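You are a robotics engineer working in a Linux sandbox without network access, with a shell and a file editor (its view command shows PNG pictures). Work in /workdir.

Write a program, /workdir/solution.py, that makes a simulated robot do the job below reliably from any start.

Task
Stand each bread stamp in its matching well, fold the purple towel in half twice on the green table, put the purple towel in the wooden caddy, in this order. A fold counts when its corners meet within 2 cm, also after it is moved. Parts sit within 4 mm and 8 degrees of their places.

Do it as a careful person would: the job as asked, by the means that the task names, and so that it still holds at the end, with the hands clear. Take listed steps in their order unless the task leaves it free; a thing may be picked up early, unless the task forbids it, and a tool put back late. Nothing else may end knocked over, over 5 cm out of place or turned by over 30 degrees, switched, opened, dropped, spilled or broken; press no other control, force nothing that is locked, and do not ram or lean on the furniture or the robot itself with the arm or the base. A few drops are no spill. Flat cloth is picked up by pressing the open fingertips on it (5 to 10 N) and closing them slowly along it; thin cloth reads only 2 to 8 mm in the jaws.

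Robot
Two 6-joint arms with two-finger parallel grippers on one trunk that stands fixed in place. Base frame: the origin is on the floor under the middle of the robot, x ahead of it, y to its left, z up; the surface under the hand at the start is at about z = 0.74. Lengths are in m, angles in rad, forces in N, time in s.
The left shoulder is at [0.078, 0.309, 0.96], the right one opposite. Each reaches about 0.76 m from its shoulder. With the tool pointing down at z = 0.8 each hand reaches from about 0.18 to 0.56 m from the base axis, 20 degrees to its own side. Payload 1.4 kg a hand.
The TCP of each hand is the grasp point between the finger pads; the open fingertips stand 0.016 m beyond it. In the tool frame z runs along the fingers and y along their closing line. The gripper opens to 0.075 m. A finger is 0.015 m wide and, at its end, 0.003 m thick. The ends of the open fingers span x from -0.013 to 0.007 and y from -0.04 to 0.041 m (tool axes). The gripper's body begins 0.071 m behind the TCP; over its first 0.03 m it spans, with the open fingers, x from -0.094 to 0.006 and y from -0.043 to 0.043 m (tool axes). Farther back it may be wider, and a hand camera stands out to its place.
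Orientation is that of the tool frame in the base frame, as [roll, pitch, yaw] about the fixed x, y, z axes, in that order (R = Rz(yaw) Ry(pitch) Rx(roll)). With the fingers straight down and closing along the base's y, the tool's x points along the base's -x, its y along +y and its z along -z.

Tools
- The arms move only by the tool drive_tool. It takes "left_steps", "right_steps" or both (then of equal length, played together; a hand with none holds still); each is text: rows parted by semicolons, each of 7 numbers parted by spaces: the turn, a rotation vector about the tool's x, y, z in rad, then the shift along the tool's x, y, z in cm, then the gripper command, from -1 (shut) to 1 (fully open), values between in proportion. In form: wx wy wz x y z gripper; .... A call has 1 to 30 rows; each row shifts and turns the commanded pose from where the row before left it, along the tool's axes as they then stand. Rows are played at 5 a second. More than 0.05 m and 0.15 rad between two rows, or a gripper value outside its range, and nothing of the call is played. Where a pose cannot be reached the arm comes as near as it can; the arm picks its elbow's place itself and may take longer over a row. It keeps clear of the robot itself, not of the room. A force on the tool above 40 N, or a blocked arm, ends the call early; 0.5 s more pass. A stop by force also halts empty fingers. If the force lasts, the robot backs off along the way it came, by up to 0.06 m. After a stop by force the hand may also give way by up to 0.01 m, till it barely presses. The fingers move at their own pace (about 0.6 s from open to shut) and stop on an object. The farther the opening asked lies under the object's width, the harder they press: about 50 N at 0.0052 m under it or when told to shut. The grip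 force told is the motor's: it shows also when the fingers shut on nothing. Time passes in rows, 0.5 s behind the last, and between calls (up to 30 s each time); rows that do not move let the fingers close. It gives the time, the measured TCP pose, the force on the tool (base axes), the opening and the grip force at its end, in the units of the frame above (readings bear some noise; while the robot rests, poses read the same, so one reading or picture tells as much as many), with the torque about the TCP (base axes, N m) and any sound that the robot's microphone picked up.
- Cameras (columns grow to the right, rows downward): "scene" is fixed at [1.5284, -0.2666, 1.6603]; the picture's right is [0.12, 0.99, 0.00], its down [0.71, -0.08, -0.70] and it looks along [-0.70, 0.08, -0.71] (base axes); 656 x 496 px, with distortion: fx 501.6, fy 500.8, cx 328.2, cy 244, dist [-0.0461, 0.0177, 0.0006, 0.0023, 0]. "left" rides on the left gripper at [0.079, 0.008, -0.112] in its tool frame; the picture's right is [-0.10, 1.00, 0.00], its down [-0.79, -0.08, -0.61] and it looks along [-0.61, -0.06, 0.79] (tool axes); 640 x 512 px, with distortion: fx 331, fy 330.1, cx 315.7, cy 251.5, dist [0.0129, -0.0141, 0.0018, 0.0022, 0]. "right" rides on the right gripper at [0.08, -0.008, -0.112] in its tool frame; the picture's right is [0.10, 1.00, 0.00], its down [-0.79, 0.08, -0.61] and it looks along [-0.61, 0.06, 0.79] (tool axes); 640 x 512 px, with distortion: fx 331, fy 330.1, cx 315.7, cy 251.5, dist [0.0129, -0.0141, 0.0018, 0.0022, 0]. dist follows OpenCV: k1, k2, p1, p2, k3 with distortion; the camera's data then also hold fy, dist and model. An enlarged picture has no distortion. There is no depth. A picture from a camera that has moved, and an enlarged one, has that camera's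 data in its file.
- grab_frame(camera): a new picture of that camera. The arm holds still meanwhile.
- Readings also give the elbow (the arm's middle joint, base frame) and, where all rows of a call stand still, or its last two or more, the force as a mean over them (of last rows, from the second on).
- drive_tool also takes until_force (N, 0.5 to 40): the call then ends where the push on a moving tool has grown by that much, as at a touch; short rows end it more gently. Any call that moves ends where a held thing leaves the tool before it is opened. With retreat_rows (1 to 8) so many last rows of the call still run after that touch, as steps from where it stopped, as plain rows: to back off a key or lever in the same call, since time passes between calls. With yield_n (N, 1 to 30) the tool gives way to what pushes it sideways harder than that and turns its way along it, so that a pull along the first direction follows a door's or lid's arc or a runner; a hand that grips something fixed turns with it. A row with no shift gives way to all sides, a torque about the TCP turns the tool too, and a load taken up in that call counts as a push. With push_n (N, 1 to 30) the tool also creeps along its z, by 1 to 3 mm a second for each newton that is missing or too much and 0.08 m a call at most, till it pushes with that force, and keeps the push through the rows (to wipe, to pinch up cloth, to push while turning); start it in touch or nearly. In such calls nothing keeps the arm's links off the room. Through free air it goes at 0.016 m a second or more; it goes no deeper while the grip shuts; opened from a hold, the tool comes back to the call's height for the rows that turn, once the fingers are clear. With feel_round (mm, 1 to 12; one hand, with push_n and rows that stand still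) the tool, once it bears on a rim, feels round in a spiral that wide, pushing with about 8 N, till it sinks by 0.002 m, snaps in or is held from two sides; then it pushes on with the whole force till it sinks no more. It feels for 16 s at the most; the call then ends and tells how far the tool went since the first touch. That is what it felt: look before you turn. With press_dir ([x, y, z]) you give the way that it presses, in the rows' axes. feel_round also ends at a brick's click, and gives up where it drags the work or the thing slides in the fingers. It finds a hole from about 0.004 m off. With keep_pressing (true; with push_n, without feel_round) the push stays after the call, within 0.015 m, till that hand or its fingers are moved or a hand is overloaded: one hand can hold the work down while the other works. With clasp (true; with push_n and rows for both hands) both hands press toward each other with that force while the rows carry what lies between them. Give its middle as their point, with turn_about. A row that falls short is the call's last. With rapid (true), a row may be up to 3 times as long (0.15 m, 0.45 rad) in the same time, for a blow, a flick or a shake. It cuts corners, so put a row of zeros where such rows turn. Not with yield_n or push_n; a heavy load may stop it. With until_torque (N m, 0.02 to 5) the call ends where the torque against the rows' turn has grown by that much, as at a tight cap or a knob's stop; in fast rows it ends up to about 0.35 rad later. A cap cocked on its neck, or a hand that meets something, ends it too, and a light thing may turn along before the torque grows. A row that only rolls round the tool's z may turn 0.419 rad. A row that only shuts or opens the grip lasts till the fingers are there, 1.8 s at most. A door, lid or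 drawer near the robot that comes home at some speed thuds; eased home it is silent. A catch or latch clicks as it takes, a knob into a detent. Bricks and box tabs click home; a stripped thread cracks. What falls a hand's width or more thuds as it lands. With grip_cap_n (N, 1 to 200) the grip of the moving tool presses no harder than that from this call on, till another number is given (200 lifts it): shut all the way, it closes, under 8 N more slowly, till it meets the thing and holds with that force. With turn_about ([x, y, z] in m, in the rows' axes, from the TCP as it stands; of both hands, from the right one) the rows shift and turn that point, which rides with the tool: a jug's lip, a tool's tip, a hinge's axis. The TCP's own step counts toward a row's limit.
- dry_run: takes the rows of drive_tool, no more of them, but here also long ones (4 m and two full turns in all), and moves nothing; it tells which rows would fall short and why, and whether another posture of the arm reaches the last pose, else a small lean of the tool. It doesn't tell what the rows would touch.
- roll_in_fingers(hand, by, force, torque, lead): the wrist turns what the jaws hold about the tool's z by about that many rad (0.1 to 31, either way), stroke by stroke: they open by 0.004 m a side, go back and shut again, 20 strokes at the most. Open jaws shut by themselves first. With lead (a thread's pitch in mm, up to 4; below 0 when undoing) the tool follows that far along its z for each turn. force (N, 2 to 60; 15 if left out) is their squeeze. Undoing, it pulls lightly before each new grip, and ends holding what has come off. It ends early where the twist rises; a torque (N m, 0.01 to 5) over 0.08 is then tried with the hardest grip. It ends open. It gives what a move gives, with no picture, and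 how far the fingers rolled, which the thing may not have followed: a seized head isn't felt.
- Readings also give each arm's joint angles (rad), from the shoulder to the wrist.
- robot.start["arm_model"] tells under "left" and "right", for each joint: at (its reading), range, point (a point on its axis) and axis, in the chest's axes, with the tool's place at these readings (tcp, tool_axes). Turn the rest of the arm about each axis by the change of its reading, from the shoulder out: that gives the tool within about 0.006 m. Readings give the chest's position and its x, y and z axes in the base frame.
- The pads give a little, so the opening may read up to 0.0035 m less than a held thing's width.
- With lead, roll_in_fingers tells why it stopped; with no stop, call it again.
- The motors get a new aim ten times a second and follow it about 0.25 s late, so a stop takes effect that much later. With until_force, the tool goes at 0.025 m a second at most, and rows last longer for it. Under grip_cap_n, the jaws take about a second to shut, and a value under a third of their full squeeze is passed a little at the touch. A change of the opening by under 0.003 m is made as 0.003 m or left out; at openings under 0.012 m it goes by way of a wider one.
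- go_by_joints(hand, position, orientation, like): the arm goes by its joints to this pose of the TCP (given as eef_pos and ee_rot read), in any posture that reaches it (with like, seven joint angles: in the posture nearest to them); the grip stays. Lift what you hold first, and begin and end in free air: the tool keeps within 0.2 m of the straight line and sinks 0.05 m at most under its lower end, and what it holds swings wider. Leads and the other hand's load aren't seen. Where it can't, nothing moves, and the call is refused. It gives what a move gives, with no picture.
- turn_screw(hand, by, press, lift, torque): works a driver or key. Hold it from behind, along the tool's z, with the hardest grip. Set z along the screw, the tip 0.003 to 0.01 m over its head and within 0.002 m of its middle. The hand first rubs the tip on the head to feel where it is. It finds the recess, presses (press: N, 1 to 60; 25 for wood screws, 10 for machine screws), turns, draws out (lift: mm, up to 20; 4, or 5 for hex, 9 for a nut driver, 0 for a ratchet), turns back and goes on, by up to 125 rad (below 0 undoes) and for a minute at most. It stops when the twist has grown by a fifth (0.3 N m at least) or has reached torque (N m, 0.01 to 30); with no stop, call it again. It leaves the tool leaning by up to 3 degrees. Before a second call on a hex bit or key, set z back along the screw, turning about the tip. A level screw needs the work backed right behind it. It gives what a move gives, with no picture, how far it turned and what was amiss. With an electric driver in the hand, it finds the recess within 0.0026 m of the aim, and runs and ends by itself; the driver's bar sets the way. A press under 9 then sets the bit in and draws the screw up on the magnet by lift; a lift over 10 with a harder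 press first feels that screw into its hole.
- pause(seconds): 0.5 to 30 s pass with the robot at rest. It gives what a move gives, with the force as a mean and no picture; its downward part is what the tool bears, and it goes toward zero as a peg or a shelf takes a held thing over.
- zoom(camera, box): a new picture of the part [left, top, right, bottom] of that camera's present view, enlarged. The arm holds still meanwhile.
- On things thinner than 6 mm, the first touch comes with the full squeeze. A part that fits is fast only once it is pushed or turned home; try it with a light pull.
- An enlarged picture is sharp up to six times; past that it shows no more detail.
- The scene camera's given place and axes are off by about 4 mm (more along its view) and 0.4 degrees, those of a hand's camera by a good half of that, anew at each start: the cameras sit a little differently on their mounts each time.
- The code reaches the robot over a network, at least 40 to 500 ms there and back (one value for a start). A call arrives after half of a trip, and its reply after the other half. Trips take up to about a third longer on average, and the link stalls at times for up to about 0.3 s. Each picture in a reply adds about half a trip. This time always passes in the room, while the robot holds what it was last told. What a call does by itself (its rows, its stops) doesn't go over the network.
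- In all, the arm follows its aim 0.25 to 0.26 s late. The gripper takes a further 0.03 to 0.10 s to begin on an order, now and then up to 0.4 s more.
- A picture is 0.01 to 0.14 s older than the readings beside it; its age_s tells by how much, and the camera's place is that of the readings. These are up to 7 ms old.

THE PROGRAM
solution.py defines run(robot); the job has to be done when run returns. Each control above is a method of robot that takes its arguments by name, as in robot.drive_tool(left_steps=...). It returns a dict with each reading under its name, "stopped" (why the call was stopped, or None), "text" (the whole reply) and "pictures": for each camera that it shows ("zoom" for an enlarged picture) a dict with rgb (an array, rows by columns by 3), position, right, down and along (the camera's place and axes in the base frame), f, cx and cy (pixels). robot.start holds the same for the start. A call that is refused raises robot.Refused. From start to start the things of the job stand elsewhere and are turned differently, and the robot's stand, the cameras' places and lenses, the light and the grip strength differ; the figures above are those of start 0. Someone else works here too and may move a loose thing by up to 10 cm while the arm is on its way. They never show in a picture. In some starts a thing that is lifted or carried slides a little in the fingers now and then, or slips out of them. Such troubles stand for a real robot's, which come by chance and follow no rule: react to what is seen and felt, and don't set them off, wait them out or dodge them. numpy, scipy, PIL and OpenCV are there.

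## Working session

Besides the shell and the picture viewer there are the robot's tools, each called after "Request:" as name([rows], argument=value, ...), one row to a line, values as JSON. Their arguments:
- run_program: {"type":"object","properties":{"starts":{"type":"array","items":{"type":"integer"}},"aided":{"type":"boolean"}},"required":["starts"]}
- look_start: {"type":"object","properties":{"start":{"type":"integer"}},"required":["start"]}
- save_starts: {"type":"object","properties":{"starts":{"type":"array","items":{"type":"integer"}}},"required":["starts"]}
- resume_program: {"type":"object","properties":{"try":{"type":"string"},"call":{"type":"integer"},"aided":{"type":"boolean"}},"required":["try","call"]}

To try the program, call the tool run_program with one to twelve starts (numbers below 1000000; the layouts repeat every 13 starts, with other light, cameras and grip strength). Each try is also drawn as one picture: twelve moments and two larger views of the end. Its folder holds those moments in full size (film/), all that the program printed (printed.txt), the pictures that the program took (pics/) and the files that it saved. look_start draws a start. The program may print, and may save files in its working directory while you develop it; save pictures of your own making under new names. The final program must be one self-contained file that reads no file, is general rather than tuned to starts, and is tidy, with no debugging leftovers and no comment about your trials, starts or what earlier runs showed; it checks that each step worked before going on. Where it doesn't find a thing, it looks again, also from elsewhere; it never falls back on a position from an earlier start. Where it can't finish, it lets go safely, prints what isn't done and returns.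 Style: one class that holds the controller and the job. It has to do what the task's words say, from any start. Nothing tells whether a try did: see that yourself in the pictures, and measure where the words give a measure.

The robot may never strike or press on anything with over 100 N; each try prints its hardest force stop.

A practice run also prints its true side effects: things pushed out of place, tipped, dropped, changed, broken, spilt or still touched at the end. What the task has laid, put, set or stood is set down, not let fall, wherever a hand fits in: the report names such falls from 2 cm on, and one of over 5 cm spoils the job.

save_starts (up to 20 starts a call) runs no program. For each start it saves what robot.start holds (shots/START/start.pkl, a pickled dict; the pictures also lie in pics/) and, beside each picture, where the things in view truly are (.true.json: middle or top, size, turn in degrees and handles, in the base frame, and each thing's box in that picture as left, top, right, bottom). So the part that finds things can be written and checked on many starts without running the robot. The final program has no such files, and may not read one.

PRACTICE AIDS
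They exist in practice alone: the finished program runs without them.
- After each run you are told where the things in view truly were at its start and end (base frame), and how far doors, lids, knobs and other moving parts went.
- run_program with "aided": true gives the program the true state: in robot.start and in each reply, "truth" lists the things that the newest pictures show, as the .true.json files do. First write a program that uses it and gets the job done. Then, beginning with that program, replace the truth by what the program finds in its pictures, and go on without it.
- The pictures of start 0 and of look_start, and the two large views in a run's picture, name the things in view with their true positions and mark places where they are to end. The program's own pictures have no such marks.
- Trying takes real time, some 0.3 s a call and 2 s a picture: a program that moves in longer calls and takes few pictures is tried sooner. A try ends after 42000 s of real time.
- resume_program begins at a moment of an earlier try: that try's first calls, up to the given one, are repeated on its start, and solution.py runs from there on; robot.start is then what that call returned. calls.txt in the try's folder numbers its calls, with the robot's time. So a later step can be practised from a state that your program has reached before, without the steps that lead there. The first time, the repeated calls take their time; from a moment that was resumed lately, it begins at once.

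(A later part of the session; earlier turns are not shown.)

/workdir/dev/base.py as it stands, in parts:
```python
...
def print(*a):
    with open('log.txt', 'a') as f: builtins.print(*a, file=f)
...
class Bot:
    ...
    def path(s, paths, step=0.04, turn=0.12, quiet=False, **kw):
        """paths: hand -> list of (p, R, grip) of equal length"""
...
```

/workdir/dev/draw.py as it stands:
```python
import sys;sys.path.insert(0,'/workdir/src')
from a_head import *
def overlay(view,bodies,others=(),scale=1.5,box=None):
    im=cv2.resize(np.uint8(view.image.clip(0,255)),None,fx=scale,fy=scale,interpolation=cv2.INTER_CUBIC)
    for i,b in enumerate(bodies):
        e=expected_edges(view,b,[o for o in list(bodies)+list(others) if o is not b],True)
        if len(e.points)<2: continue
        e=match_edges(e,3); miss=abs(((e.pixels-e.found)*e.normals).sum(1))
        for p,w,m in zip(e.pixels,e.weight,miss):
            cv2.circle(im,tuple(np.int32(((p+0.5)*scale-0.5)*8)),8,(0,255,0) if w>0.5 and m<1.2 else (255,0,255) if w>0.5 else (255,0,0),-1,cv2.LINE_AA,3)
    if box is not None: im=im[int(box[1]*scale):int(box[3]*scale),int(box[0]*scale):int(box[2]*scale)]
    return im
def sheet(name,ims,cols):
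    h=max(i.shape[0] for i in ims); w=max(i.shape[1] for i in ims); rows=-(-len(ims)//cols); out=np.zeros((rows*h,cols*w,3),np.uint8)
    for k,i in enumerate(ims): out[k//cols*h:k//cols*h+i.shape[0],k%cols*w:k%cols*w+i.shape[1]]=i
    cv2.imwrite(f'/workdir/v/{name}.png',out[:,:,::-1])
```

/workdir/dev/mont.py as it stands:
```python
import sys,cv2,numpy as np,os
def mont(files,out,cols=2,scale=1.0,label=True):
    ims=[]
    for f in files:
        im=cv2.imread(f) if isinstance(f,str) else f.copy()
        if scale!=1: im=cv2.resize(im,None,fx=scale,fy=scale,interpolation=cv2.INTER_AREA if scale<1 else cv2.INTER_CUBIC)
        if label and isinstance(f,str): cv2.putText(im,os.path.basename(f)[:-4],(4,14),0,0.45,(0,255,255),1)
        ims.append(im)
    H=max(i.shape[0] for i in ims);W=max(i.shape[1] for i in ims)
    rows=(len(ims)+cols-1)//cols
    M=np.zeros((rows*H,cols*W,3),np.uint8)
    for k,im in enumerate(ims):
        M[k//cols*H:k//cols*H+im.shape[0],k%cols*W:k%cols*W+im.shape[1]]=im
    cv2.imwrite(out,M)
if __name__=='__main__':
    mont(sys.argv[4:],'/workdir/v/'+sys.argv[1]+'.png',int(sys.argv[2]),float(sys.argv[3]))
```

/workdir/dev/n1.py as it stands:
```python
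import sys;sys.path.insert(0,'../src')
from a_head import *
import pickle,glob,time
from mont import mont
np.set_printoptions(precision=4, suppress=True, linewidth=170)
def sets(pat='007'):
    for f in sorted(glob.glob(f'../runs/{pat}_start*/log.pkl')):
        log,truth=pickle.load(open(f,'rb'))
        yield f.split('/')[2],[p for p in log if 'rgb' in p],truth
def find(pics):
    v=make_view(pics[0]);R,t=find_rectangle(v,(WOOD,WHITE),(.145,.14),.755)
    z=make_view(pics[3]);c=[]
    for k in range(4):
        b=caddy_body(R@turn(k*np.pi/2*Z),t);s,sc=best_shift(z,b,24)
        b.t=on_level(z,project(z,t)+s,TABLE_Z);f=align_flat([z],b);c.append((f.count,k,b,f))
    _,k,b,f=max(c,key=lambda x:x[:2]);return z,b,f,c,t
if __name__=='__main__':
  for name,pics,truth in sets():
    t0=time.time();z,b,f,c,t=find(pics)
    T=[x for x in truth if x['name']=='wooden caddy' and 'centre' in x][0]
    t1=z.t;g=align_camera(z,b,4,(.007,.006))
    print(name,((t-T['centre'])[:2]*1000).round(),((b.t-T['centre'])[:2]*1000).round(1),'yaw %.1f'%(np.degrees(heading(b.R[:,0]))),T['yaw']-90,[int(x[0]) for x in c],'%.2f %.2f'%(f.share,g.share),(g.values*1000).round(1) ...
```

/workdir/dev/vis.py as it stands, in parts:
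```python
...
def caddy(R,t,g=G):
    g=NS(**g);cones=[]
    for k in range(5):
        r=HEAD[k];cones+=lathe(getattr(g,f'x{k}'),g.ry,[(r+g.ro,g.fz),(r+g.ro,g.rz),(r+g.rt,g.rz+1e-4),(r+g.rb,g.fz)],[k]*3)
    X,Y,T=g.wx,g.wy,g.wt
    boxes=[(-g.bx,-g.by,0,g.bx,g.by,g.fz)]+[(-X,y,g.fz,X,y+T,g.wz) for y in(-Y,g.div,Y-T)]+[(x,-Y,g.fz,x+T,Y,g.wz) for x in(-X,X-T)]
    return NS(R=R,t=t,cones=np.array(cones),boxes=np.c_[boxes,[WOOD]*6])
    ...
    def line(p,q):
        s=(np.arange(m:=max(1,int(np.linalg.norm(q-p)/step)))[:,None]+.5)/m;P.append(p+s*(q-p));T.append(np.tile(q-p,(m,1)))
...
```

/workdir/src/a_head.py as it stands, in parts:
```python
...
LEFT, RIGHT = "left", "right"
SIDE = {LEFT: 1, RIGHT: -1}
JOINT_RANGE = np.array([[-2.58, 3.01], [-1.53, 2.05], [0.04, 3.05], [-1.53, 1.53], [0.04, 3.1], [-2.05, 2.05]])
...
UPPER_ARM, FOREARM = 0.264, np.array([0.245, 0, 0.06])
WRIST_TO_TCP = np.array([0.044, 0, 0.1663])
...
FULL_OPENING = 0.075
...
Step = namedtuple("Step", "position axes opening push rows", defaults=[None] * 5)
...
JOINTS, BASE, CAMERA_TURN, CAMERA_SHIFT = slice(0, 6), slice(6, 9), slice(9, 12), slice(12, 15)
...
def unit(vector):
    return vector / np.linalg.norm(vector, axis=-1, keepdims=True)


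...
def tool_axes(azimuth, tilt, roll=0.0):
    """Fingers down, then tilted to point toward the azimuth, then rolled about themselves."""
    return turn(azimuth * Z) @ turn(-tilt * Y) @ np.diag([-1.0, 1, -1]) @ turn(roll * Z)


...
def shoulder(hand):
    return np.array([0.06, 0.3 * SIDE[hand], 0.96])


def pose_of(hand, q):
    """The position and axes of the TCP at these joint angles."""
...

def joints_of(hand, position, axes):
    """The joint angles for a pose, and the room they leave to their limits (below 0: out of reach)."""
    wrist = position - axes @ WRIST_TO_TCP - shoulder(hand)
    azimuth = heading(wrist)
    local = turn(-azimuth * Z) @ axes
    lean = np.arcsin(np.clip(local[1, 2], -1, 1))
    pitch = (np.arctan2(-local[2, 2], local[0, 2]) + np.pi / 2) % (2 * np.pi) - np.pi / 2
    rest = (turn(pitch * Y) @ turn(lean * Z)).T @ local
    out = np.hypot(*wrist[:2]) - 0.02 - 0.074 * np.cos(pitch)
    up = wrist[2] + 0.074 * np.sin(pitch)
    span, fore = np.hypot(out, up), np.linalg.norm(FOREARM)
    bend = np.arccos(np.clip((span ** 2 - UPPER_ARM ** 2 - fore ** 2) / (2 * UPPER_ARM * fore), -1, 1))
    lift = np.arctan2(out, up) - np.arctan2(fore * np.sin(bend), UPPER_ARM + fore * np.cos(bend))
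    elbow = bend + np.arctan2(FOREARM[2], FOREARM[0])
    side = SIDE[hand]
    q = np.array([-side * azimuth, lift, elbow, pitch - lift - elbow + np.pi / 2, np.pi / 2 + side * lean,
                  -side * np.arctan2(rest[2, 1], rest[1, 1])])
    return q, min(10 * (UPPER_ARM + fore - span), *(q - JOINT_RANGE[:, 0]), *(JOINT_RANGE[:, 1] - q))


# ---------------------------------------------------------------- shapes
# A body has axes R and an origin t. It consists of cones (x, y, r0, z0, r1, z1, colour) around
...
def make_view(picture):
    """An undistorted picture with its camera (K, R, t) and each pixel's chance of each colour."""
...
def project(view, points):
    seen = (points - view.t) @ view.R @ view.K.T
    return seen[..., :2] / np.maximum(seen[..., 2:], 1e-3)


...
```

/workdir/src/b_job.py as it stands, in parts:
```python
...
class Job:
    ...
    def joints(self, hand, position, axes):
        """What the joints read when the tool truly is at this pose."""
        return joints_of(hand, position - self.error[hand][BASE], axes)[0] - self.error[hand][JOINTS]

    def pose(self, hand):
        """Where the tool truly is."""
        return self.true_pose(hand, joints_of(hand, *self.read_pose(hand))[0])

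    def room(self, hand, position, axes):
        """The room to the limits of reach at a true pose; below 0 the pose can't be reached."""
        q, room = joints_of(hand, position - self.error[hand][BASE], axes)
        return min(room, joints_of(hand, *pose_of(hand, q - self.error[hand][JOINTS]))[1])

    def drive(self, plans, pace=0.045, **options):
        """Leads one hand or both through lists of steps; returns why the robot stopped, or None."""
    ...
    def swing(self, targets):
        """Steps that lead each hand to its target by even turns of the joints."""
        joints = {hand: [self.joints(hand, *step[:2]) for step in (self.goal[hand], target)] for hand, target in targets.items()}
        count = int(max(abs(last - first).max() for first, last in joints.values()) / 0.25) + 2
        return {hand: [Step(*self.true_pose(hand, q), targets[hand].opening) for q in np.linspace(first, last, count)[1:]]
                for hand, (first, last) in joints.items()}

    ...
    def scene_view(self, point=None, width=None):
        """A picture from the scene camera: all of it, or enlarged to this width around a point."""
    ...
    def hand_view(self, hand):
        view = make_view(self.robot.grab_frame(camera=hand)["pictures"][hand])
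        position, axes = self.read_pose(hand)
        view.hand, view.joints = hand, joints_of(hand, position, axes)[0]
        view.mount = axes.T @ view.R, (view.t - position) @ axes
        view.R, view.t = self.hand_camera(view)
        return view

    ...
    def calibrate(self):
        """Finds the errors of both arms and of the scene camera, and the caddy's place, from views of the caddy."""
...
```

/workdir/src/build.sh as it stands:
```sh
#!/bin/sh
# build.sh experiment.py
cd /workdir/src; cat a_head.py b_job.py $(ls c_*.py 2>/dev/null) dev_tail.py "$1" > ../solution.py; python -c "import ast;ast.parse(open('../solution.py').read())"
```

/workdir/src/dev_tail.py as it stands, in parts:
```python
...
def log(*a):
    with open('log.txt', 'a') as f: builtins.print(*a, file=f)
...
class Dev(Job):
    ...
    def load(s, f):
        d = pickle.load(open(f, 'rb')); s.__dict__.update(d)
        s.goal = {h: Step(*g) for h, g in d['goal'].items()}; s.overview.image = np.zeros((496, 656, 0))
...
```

```bash
cd /workdir; python dev/mont.py a 3 1 runs/007_start6/pics/{003_zoom,004_zoom,006_left,009_left,011_left}.png runs/007_start10/pics/009_left.png; cat runs/007_start6/solution.py | tail -40
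```

```text
    def show(s, h):
        p, R = s.cmd[h]; pm, Rm = s.pose(h)
        print(h[0], 't', s.last['clock'], pm, 'err', ((pm - p) * 1000).round(1), np.degrees(Rot.from_matrix(Rm @ R.T).as_rotvec()).round(1), 'dq', ((s.q(h) - ik(h, p, R)[0]) * 1000).round(), 'F', s.last[h + '_force'], 'w', s.last[h + '_width'], s.last[h + '_grip_force'], s.last['stopped'] or '')
    def move(s, h, p=None, R=None, grip=None, n=1, **kw):
        return s.path({h: [(p, R, grip, n)]}, **kw)
    def rel(s, h, d, grip=None, n=1, **kw):
        return s.move(h, s.cmd[h][0] + d, None, grip, n, **kw)
    def grab(s, h):
        p = s.r.grab_frame(camera=h)['pictures'][h]
        p = dict(p, q=s.q(h), pose=s.pose(h), cmd=s.cmd[h], hand=h); s.log.append(p); return p
    def rebase(s, h): s.cmd[h] = s.pose(h)
    def zoom(s, P, w):
        sc = s.r.start['pictures'].get('scene') or s.scene
        u, v = project(sc, P)[0]; w = w * sc['f'] / np.linalg.norm(sc['position'] - P)
        box = [int(max(0, u - w / 2)), int(max(0, v - w * .38)), int(min(656, u + w / 2)), int(min(496, v + w * .38))]
        return s.r.zoom(camera='scene', box=box)
def things(r): return {t['name'] + ('_top' if 'top' in t else ''): t for t in r['truth']}
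def extra(r): return [l for l in r['text'].split('\n') if not l.startswith(('left_', 'right_', 'chest', 'clock', 'left joints', 'right joints'))]
def start_no():
    import os
    return int(os.getcwd().split('start')[-1].split('_')[0])
def unit(v): v = np.array(v, float); return v / np.linalg.norm(v)
def gr(w): return w / 0.0375 - 1
def towel(r, tag=''):
    t = things(r).get('purple towel')
    if t is None: print('no towel'); return None
    C = np.array(t['own_corners']); D = np.linalg.norm(C[:, None] - C[None], axis=2)
    print('TOWEL', tag, C.round(3).tolist(), 'd01,02,03,12,13,23', (D[np.triu_indices(4, 1)] * 1000).round(), 'top', t['top_z'], 'open', t['lies_open'])
    return C

def run(robot):
    b = Bot(robot)
    c = np.array(things(robot.start)['wooden caddy']['centre'])
    for h in ('scene', L, R_): b.log.append(dict(robot.start['pictures'][h], hand=h, **({} if h == 'scene' else dict(q=b.q(h), pose=b.pose(h)))))
    b.path({L: [([0.25, 0.55, 1.05], tool_rot(0.3, 0.4), None)], R_: [([0.22, -0.3, 1.08], tool_rot(0, 0.4), None)]})
    for P, w in ((c + [0.04, 0.15, 0.02], 0.7), (c + [0.04, 0.27, 0.03], 0.45), (c + [0, -0.5, 0], 0.75)):
        b.log.append(dict(b.zoom(P, w)['pictures']['zoom'], hand='zoom'))
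    for p, R in (([c[0] - 0.09, c[1] + 0.24, 0.97], tool_rot(0.0, 0.1)), ([c[0] + 0.08, c[1] + 0.17, 0.96], tool_rot(0, 0.35)), ([c[0] - 0.1, c[1] + 0.03, 0.93], tool_rot(0.7, 0.2))):
        b.move(L, p, R, step=0.048, turn=0.145); b.grab(L)
    pickle.dump((b.log, robot.start['truth']), open('log.pkl', 'wb'))
```

View /workdir/v/a.png

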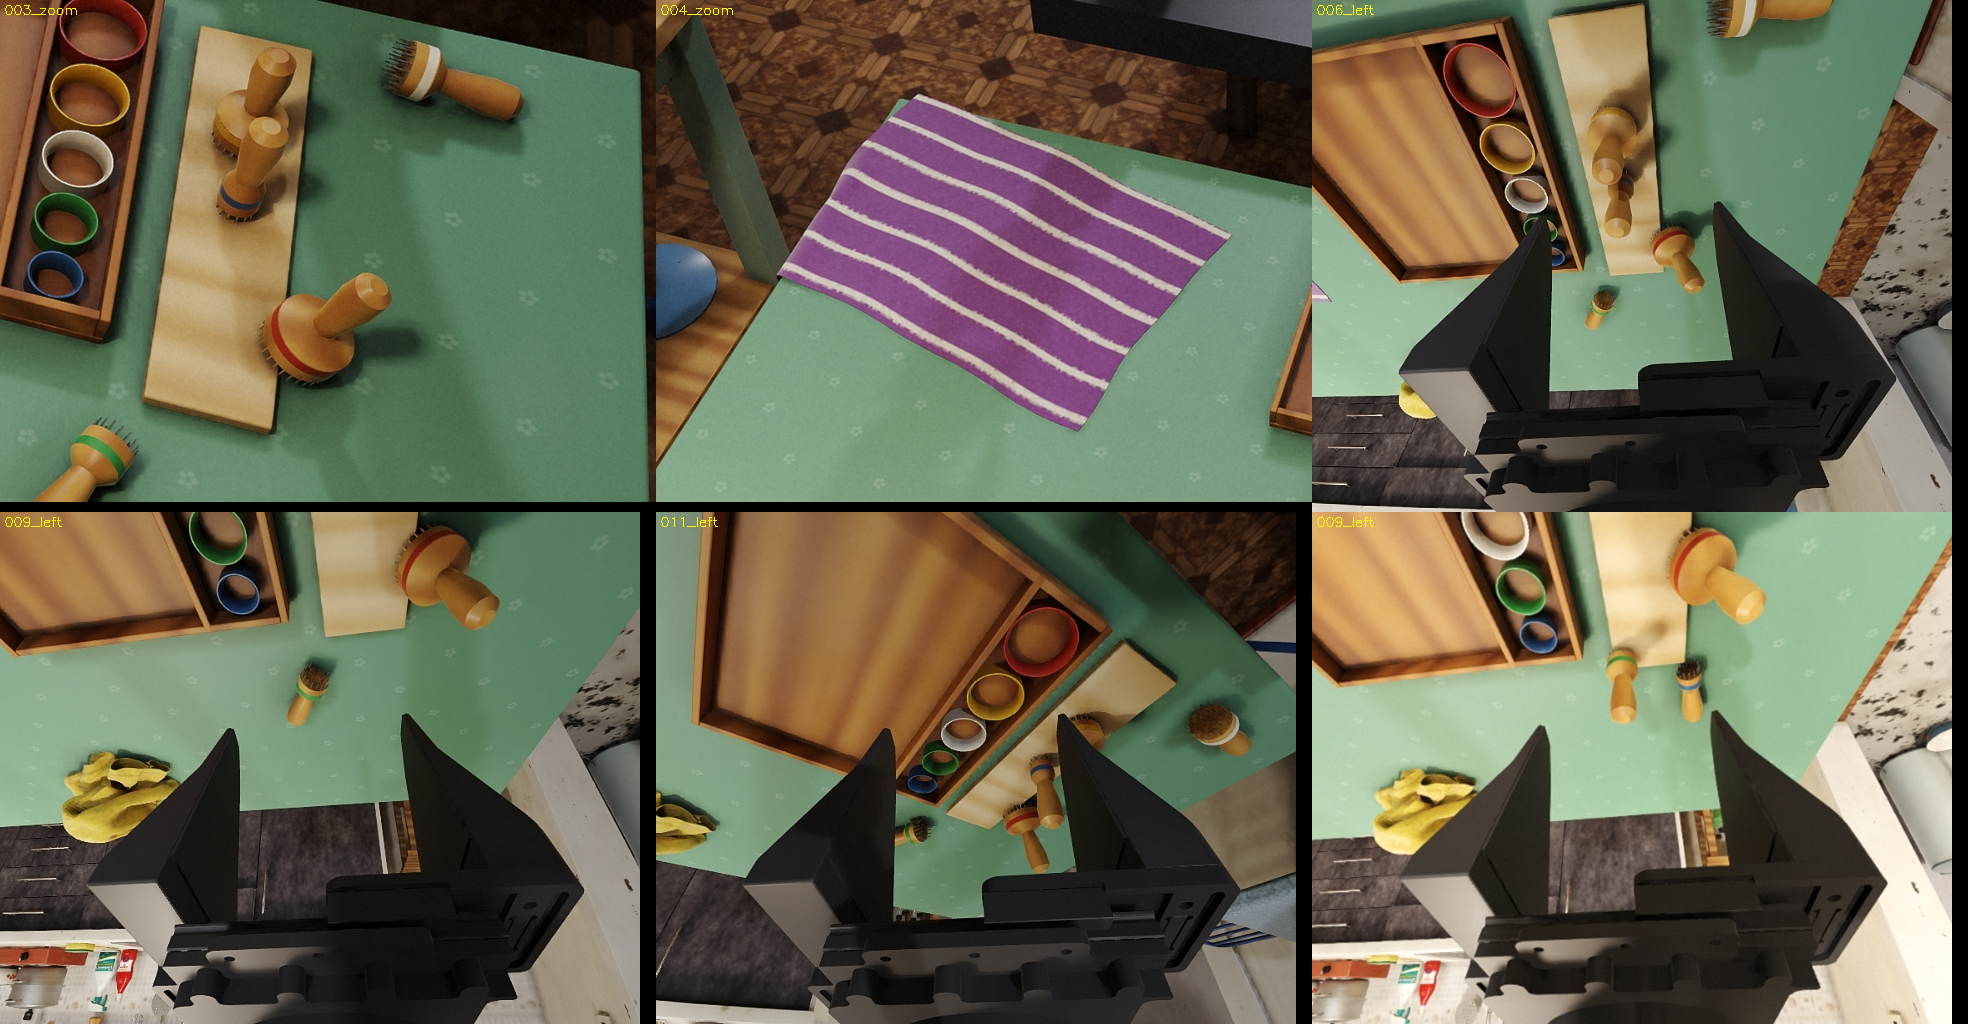

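```bash
cd /workdir/dev; cat > s1.py <<'E'
from n1 import *
from draw import sheet
PAL=np.array([(255,0,0),(255,255,0),(255,255,255),(0,255,0),(0,80,255),(170,90,0),(60,120,100),(220,200,160),(90,90,90),(200,0,200)],np.float32)
def cmap(v): return np.einsum('khw,kc->hwc',v.chance[:10],PAL).clip(0,255).astype(np.uint8)
def rgb(v): return v.image.clip(0,255).astype(np.uint8)
if __name__=='__main__':
  ims=[]
  for name,pics,truth in sets():
    print(name,end=' ')
    if name.split('start')[1] in sys.argv[1:]:
        for i in (3,6):
            v=make_view(pics[i]);ims+=[cv2.resize(x,(480,380)) for x in(rgb(v),cmap(v))]
  sheet('a',ims,4)
E
python s1.py 10 2 8 5
```

```text
007_start0 007_start10 007_start11 007_start12 007_start19 007_start2 007_start3 007_start4 007_start5 007_start6 007_start7 007_start8 
```

View /workdir/v/a.png

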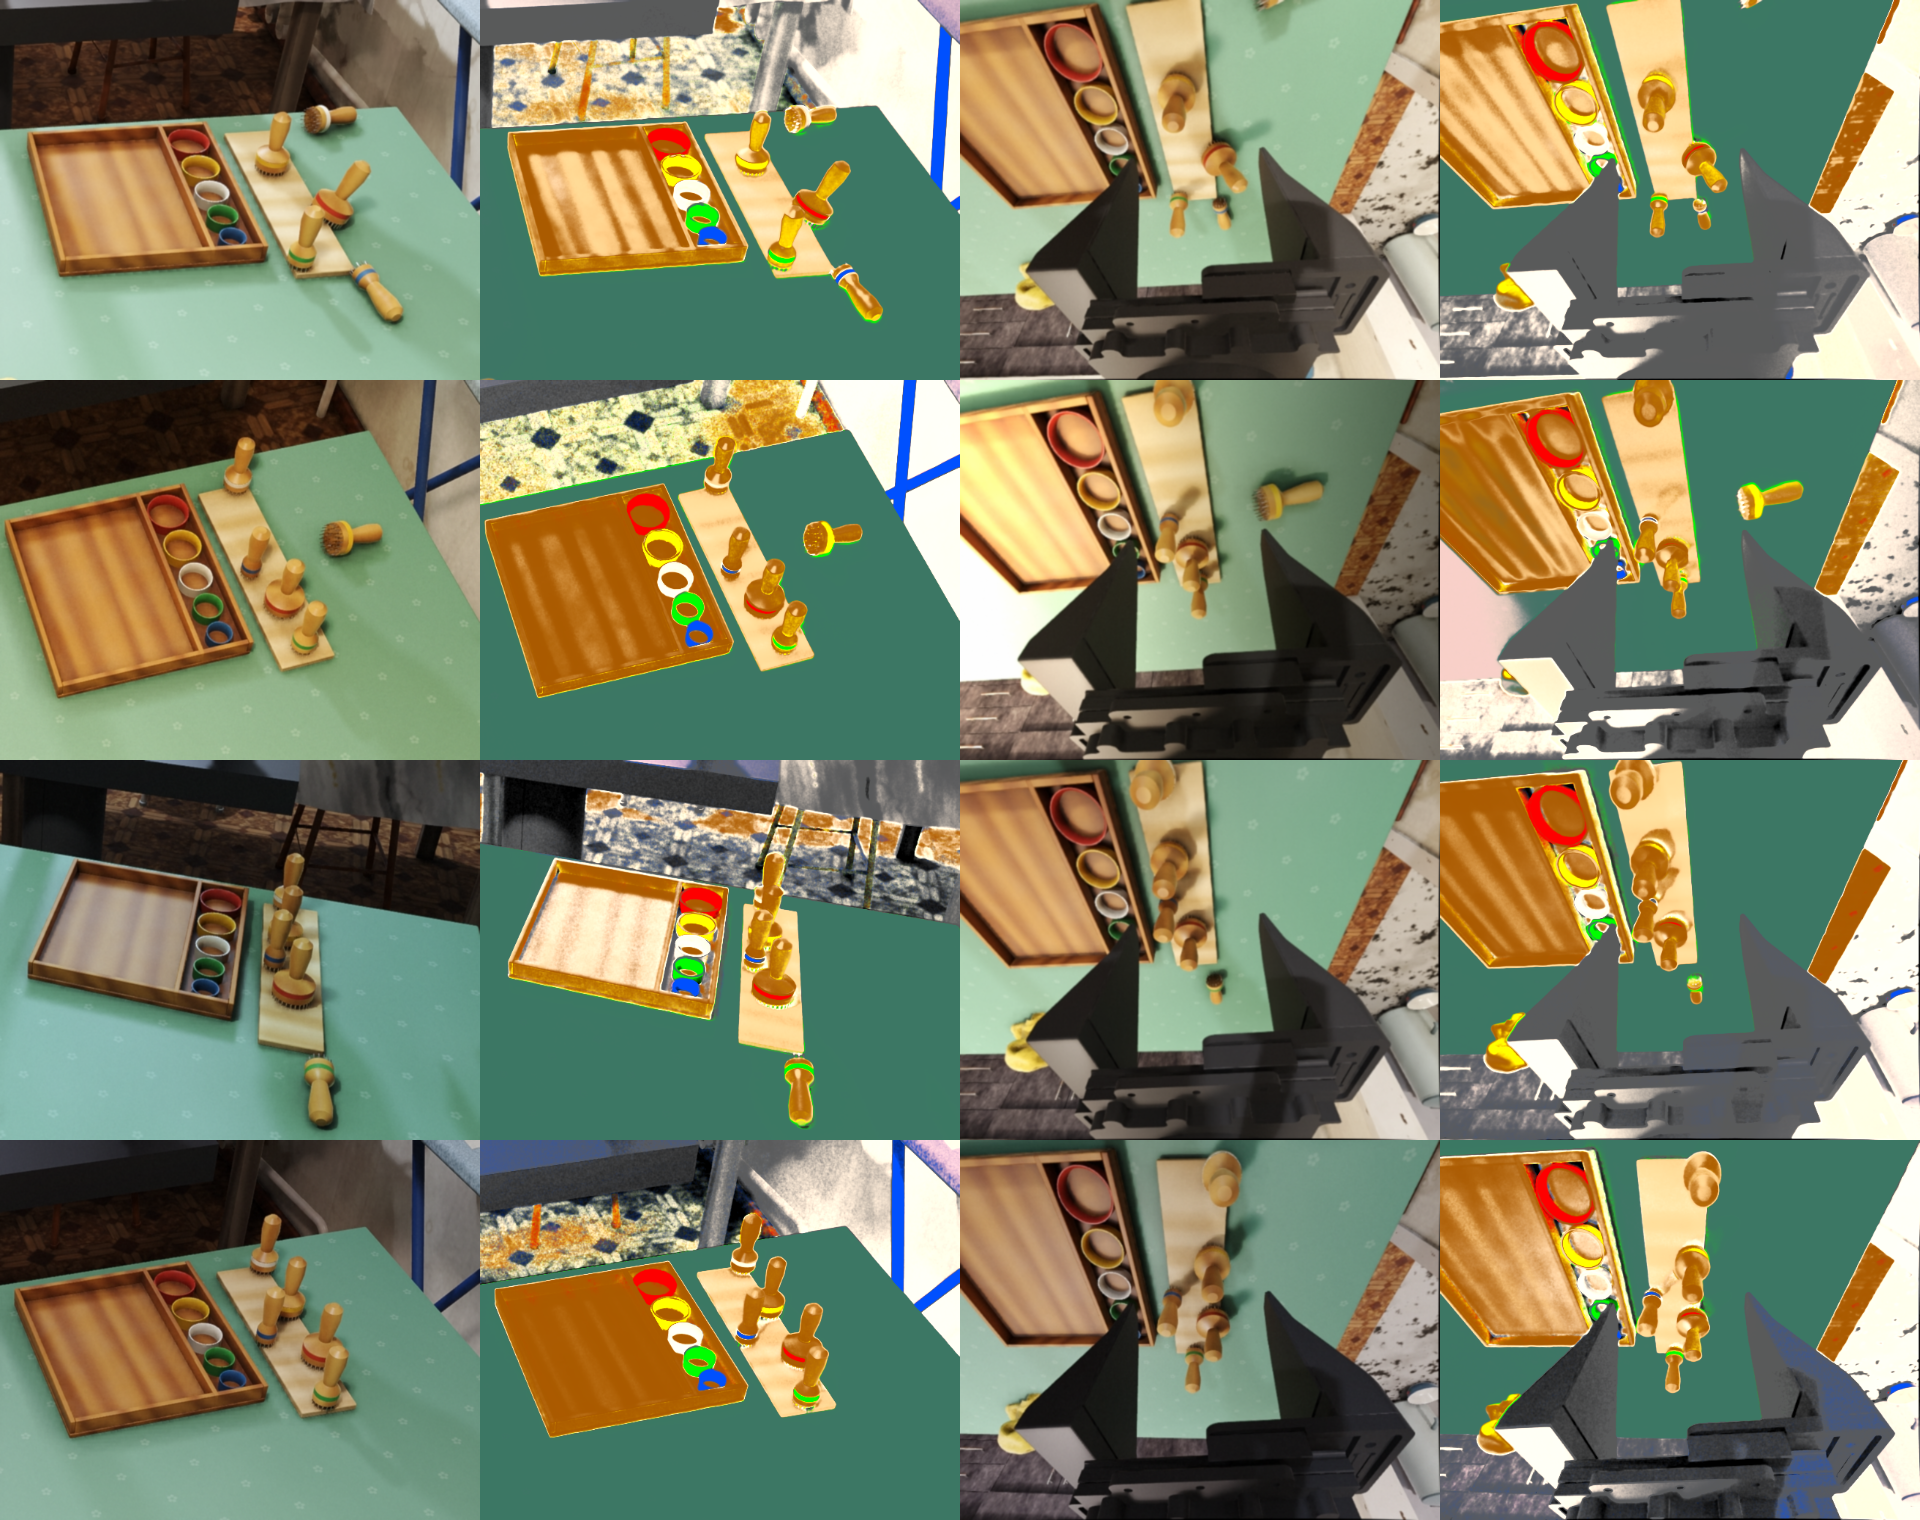

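```bash
cd /workdir/src; cat > e51.py <<'E'
def run(robot):
    j = Dev(robot); t0 = time.time(); j.calibrate(); log('real', time.time() - t0)
    views = []
    c = j.caddy.t
    views.append(j.scene_view(c + [0.04, 0.22, 0.03], 0.7))
    for p, R in ((c + [-0.02, 0.13, 0.2], tool_axes(1.45, 0.0)),):
        j.drive(j.swing({LEFT: Step(p, R, FULL_OPENING)})); views.append(j.hand_view(LEFT))
    geo = []
    eye = j.overview.t
    for name, p, opening in (('side', np.array([0.55, 0.1, 0.93]), 0.075), ('front', np.array([0.62, 0.1, 0.98]), 0.075), ('front', np.array([0.62, 0.1, 0.98]), 0.025)):
        ray = unit(p - eye)
        best = []
        for a in np.arange(0, 6.28, 0.1):
            for sg in (1, -1):
                u = unit(np.cross(ray, Z)); v = np.cross(ray, u); z = np.cos(a) * u + np.sin(a) * v
                R = np.c_[np.cross(sg * ray, z), sg * ray, z] if name == 'side' else np.c_[sg * ray, np.cross(z, sg * ray), z]
                best.append((j.room(LEFT, p, R), R))
        room, R = max(best, key=lambda x: x[0]); log(name, room, R)
        j.drive(j.swing({LEFT: Step(p, R, opening)})); j.drive({LEFT: [Step(rows=2)]})
        v = j.scene_view(p - 0.09 * R[:, 2], 0.45); geo.append((v, j.pose(LEFT), opening))
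    for v in views + [g[0] for g in geo]: v.chance = None
    pickle.dump((views, geo, j.robot.truth, j.off, j.caddy), open('data.pkl', 'wb')); log('real', time.time() - t0)
E
sh build.sh e51.py
```

```text
(no output)
```

Request:
run_program(starts=[5], aided=true)

```text
start 5: the program ran to its end; ended at 58 s after 32 calls; force stops 0; side effects: none; picture: runs/070_start5/film.png
truly, at the start (base frame, m): wooden caddy middle [0.52, 0.24, 0.755], turned 90.0 degrees; smallest bread stamp middle [0.541, 0.426, 0.796], turned -157.0 degrees; small bread stamp middle [0.774, 0.491, 0.755], turned -108.0 degrees; medium bread stamp middle [0.383, 0.438, 0.796], turned 47.0 degrees; large bread stamp middle [0.475, 0.438, 0.796], turned -77.0 degrees; largest bread stamp middle [0.6, 0.453, 0.796], turned 92.0 degrees; purple towel middle [0.511, -0.275, 0.74], its own corners [[0.678, -0.043, 0.741], [0.361, -0.037, 0.742], [0.35, -0.497, 0.734], [0.667, -0.501, 0.73]], 100% lying open; green table top [0.72, 0.12, 0.74], turned 90.0 degrees; wooden caddy top [0.52, 0.204, 0.748], turned 90.0 degrees; stamp board middle [0.536, 0.451, 0.745], turned 92.0 degrees
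truly, at the end (base frame, m): wooden caddy middle [0.52, 0.24, 0.755], turned 90.0 degrees; smallest bread stamp middle [0.541, 0.426, 0.796], turned -157.0 degrees; small bread stamp middle [0.774, 0.491, 0.755], turned -108.0 degrees; medium bread stamp middle [0.383, 0.438, 0.796], turned 47.0 degrees; large bread stamp middle [0.475, 0.438, 0.796], turned -77.0 degrees; largest bread stamp middle [0.6, 0.453, 0.796], turned 92.0 degrees; purple towel middle [0.511, -0.275, 0.74], its own corners [[0.678, -0.043, 0.741], [0.361, -0.037, 0.742], [0.35, -0.497, 0.734], [0.667, -0.501, 0.73]], 100% lying open; green table top [0.72, 0.12, 0.74], turned 90.0 degrees; wooden caddy top [0.52, 0.204, 0.748], turned 90.0 degrees; yellow t-shirt middle [0.967, 0.011, 0.772], its own corners (two of the hem, then the upper outer ends) [[1.046, 0.015, 0.741], [0.974, 0.007, 0.741], [0.918, 0.109, 0.741], [1.022, -0.066, 0.741]], the middle of its top edge [0.883, 0.034, 0.745], 21% lying open; stamp board middle [0.536, 0.451, 0.745], turned 92.0 degrees
```

```bash
cd /workdir/dev; cat ../runs/070_start5/log.txt; cat > s2.py <<'E'
import sys;sys.path.insert(0,'/workdir/src')
from a_head import *
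import pickle
from draw import sheet
views,geo,truth,off,caddy=pickle.load(open('../runs/070_start5/data.pkl','rb'))
ims=[]
for i,(v,(p,R),o) in enumerate(geo):
    a=np.arange(-0.16,0.16,0.0005); z=np.arange(-0.27,0.05,0.0005)
    A,Zz=np.meshgrid(a,z)
    L=np.stack([A,0*A,Zz],-1) if i==0 else np.stack([0*A-0.02,A,Zz],-1)
    px=project(v,L@R.T+p).astype(np.float32)
    im=cv2.remap(v.image,px,None,cv2.INTER_LINEAR); im=np.uint8(255*(im.clip(0,255)/255)**0.55).copy()
    for k in np.arange(-0.16,0.16,0.02):
        x=int((k+0.16)/0.0005); cv2.line(im,(x,0),(x,640),(255,255,0) if abs(k)<1e-6 else (0,200,255),1); cv2.putText(im,'%d'%round(k*1000),(x+2,12),0,0.35,(255,0,0))
    for k in np.arange(-0.26,0.05,0.02):
        y=int((k+0.27)/0.0005); cv2.line(im,(0,y),(640,y),(255,255,0) if abs(k)<1e-6 else (0,200,255),1); cv2.putText(im,'%d'%round(k*1000),(2,y-2),0,0.35,(255,0,0))
    ims.append(im)
ims+=[np.uint8(v.image.clip(0,255)) for v in views]+[np.uint8(geo[0][0].image.clip(0,255))]
sheet('a',ims,3)
E
python s2.py
```

```text
CAL off [0.0015 0.0011 0.    ] yaw 0.006383512525907185 corner [ 0.3215 -0.4889  0.74  ] chi 0.36 83 [  1   0   0   7 -11  34   2   4   0   0   1   2   0  -2  -3] [  0   2   1 -20 -15 -27  -4  -1  -1  -1   1   0  -1  -1   0]
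real 78.88278865814209
side 1.009043097759709 [[ 0.0381  0.8603  0.5083]
 [ 0.8944  0.1975 -0.4013]
 [-0.4456  0.47   -0.7619]]
front 0.4388806679882223 [[-0.8619  0.378   0.3381]
 [-0.2111  0.3389 -0.9168]
 [-0.4611 -0.8616 -0.2123]]
front 0.4388806679882223 [[-0.8619  0.378   0.3381]
 [-0.2111  0.3389 -0.9168]
 [-0.4611 -0.8616 -0.2123]]
real 119.63260626792908
```

View /workdir/v/a.png

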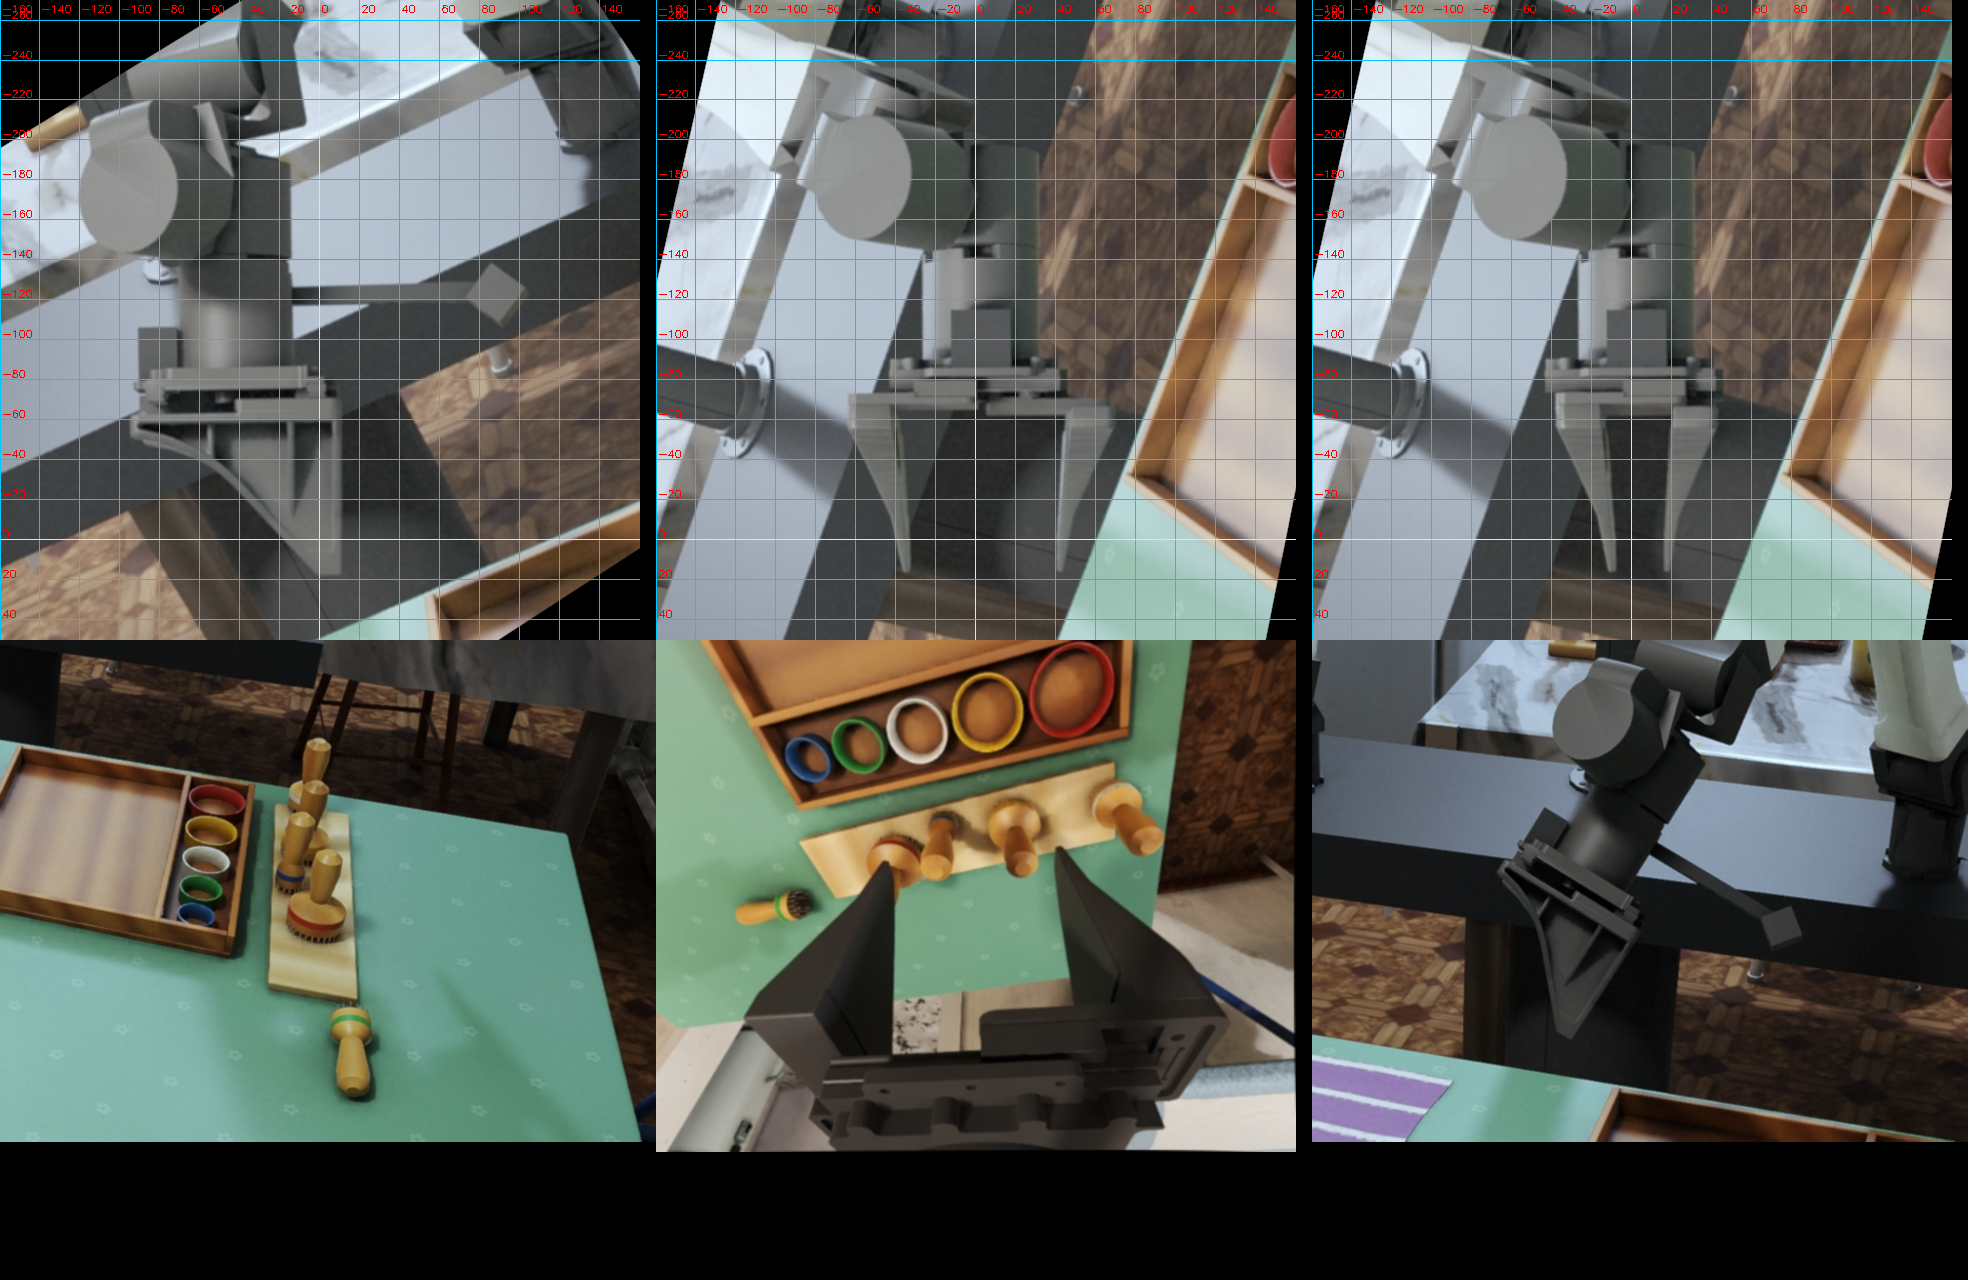

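```bash
cd /workdir/src; cp a_head.py ../dev/a_head_v2.py; cp b_job.py ../dev/b_job_v2.py; python - <<'E'
s=open('a_head.py').read()
old=s[s.index('def joints_of(hand'):s.index('# ---------------------------------------------------------------- shapes')]
new='''def joints_of(hand, position, axes, offsets=0):
    """The joint angles for one pose or many, and the room they leave to their limits (below 0: out of reach)."""
    x, y, z = np.moveaxis(position - axes @ WRIST_TO_TCP - shoulder(hand), -1, 0)
    (_, jaw_x, tool_x), (_, jaw_y, tool_y), (_, jaw_z, tool_z) = np.moveaxis(axes, (-2, -1), (0, 1))
    azimuth = np.arctan2(y, x)
    tool, jaw = (tool_x + 1j * tool_y) / np.exp(1j * azimuth), (jaw_x + 1j * jaw_y) / np.exp(1j * azimuth)
    lean = np.arcsin(np.clip(tool.imag, -1, 1))
    pitch = (np.arctan2(-tool_z, tool.real) + np.pi / 2) % (2 * np.pi) - np.pi / 2
    pitched = (jaw.real + 1j * jaw_z) * np.exp(1j * pitch)
    roll = np.arctan2(pitched.imag, jaw.imag * np.cos(lean) - pitched.real * np.sin(lean))
    out, up = np.hypot(x, y) - 0.02 - 0.074 * np.cos(pitch), z + 0.074 * np.sin(pitch)
    span, fore = np.hypot(out, up), np.linalg.norm(FOREARM)
    bend = np.arccos(np.clip((span ** 2 - UPPER_ARM ** 2 - fore ** 2) / (2 * UPPER_ARM * fore), -1, 1))
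    lift = np.arctan2(out, up) - np.arctan2(fore * np.sin(bend), UPPER_ARM + fore * np.cos(bend))
    elbow, side = bend + np.arctan2(FOREARM[2], FOREARM[0]), SIDE[hand]
    q = np.stack([-side * azimuth, lift, elbow, pitch - lift - elbow + np.pi / 2, np.pi / 2 + side * lean, -side * roll], -1) - offsets
    return q, np.minimum(10 * (UPPER_ARM + fore - span), np.minimum(q - JOINT_RANGE[:, 0], JOINT_RANGE[:, 1] - q).min(-1))


'''
s=s.replace(old,new)
open('a_head.py','w').write(s)
s=open('b_job.py').read()
s=s.replace('''        return joints_of(hand, position - self.error[hand][BASE], axes)[0] - self.error[hand][JOINTS]
''','''        return joints_of(hand, position - self.error[hand][BASE], axes, self.error[hand][JOINTS])[0]
''')
s=s.replace('''        q, room = joints_of(hand, position - self.error[hand][BASE], axes)
        return min(room, joints_of(hand, *pose_of(hand, q - self.error[hand][JOINTS]))[1])
''','''        return joints_of(hand, position - self.error[hand][BASE], axes, self.error[hand][JOINTS])[1]
''')
open('b_job.py','w').write(s)
E
cd ../dev; python - <<'E'
import sys,time; sys.path.insert(0,'../src')
import a_head as N, a_head_v2 as O, numpy as np
r=np.random.default_rng(0); P=[];A=[];Q=[];RR=[]
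for i in range(500):
    h=['left','right'][i%2]; q=r.uniform([-1,0,.4,-1.4,.3,-2],[1,1.5,2.5,1.4,2.8,2]); p,R=O.pose_of(h,q)
    a,b=O.joints_of(h,p,R),N.joints_of(h,p,R); assert np.allclose(a[0],b[0]) and np.isclose(a[1],b[1]),(a,b)
    if h=='left': P.append(p);A.append(R);Q.append(a[0])
print(np.allclose(N.joints_of('left',np.array(P),np.array(A))[0],Q))
t=time.time()
for i in range(1000): N.joints_of('left',p,R)
print(time.time()-t);t=time.time()
for i in range(1000): O.joints_of('left',p,R)
print(time.time()-t)
E
python - <<'E'
import sys; sys.path.insert(0,'/workdir/dev'); import os; os.chdir('/workdir/dev')
from n1 import *
for name,pics,truth in sets():
    print([(p['hand'],p['rgb'].shape) for p in pics]); break
E
```

```text
True
0.047411203384399414
0.04848814010620117
[('scene', (496, 656, 3)), ('left', (512, 640, 3)), ('right', (512, 640, 3)), ('zoom', (502, 656, 3)), ('zoom', (502, 656, 3)), ('zoom', (502, 656, 3)), ('left', (512, 640, 3)), ('left', (512, 640, 3)), ('left', (512, 640, 3))]
```

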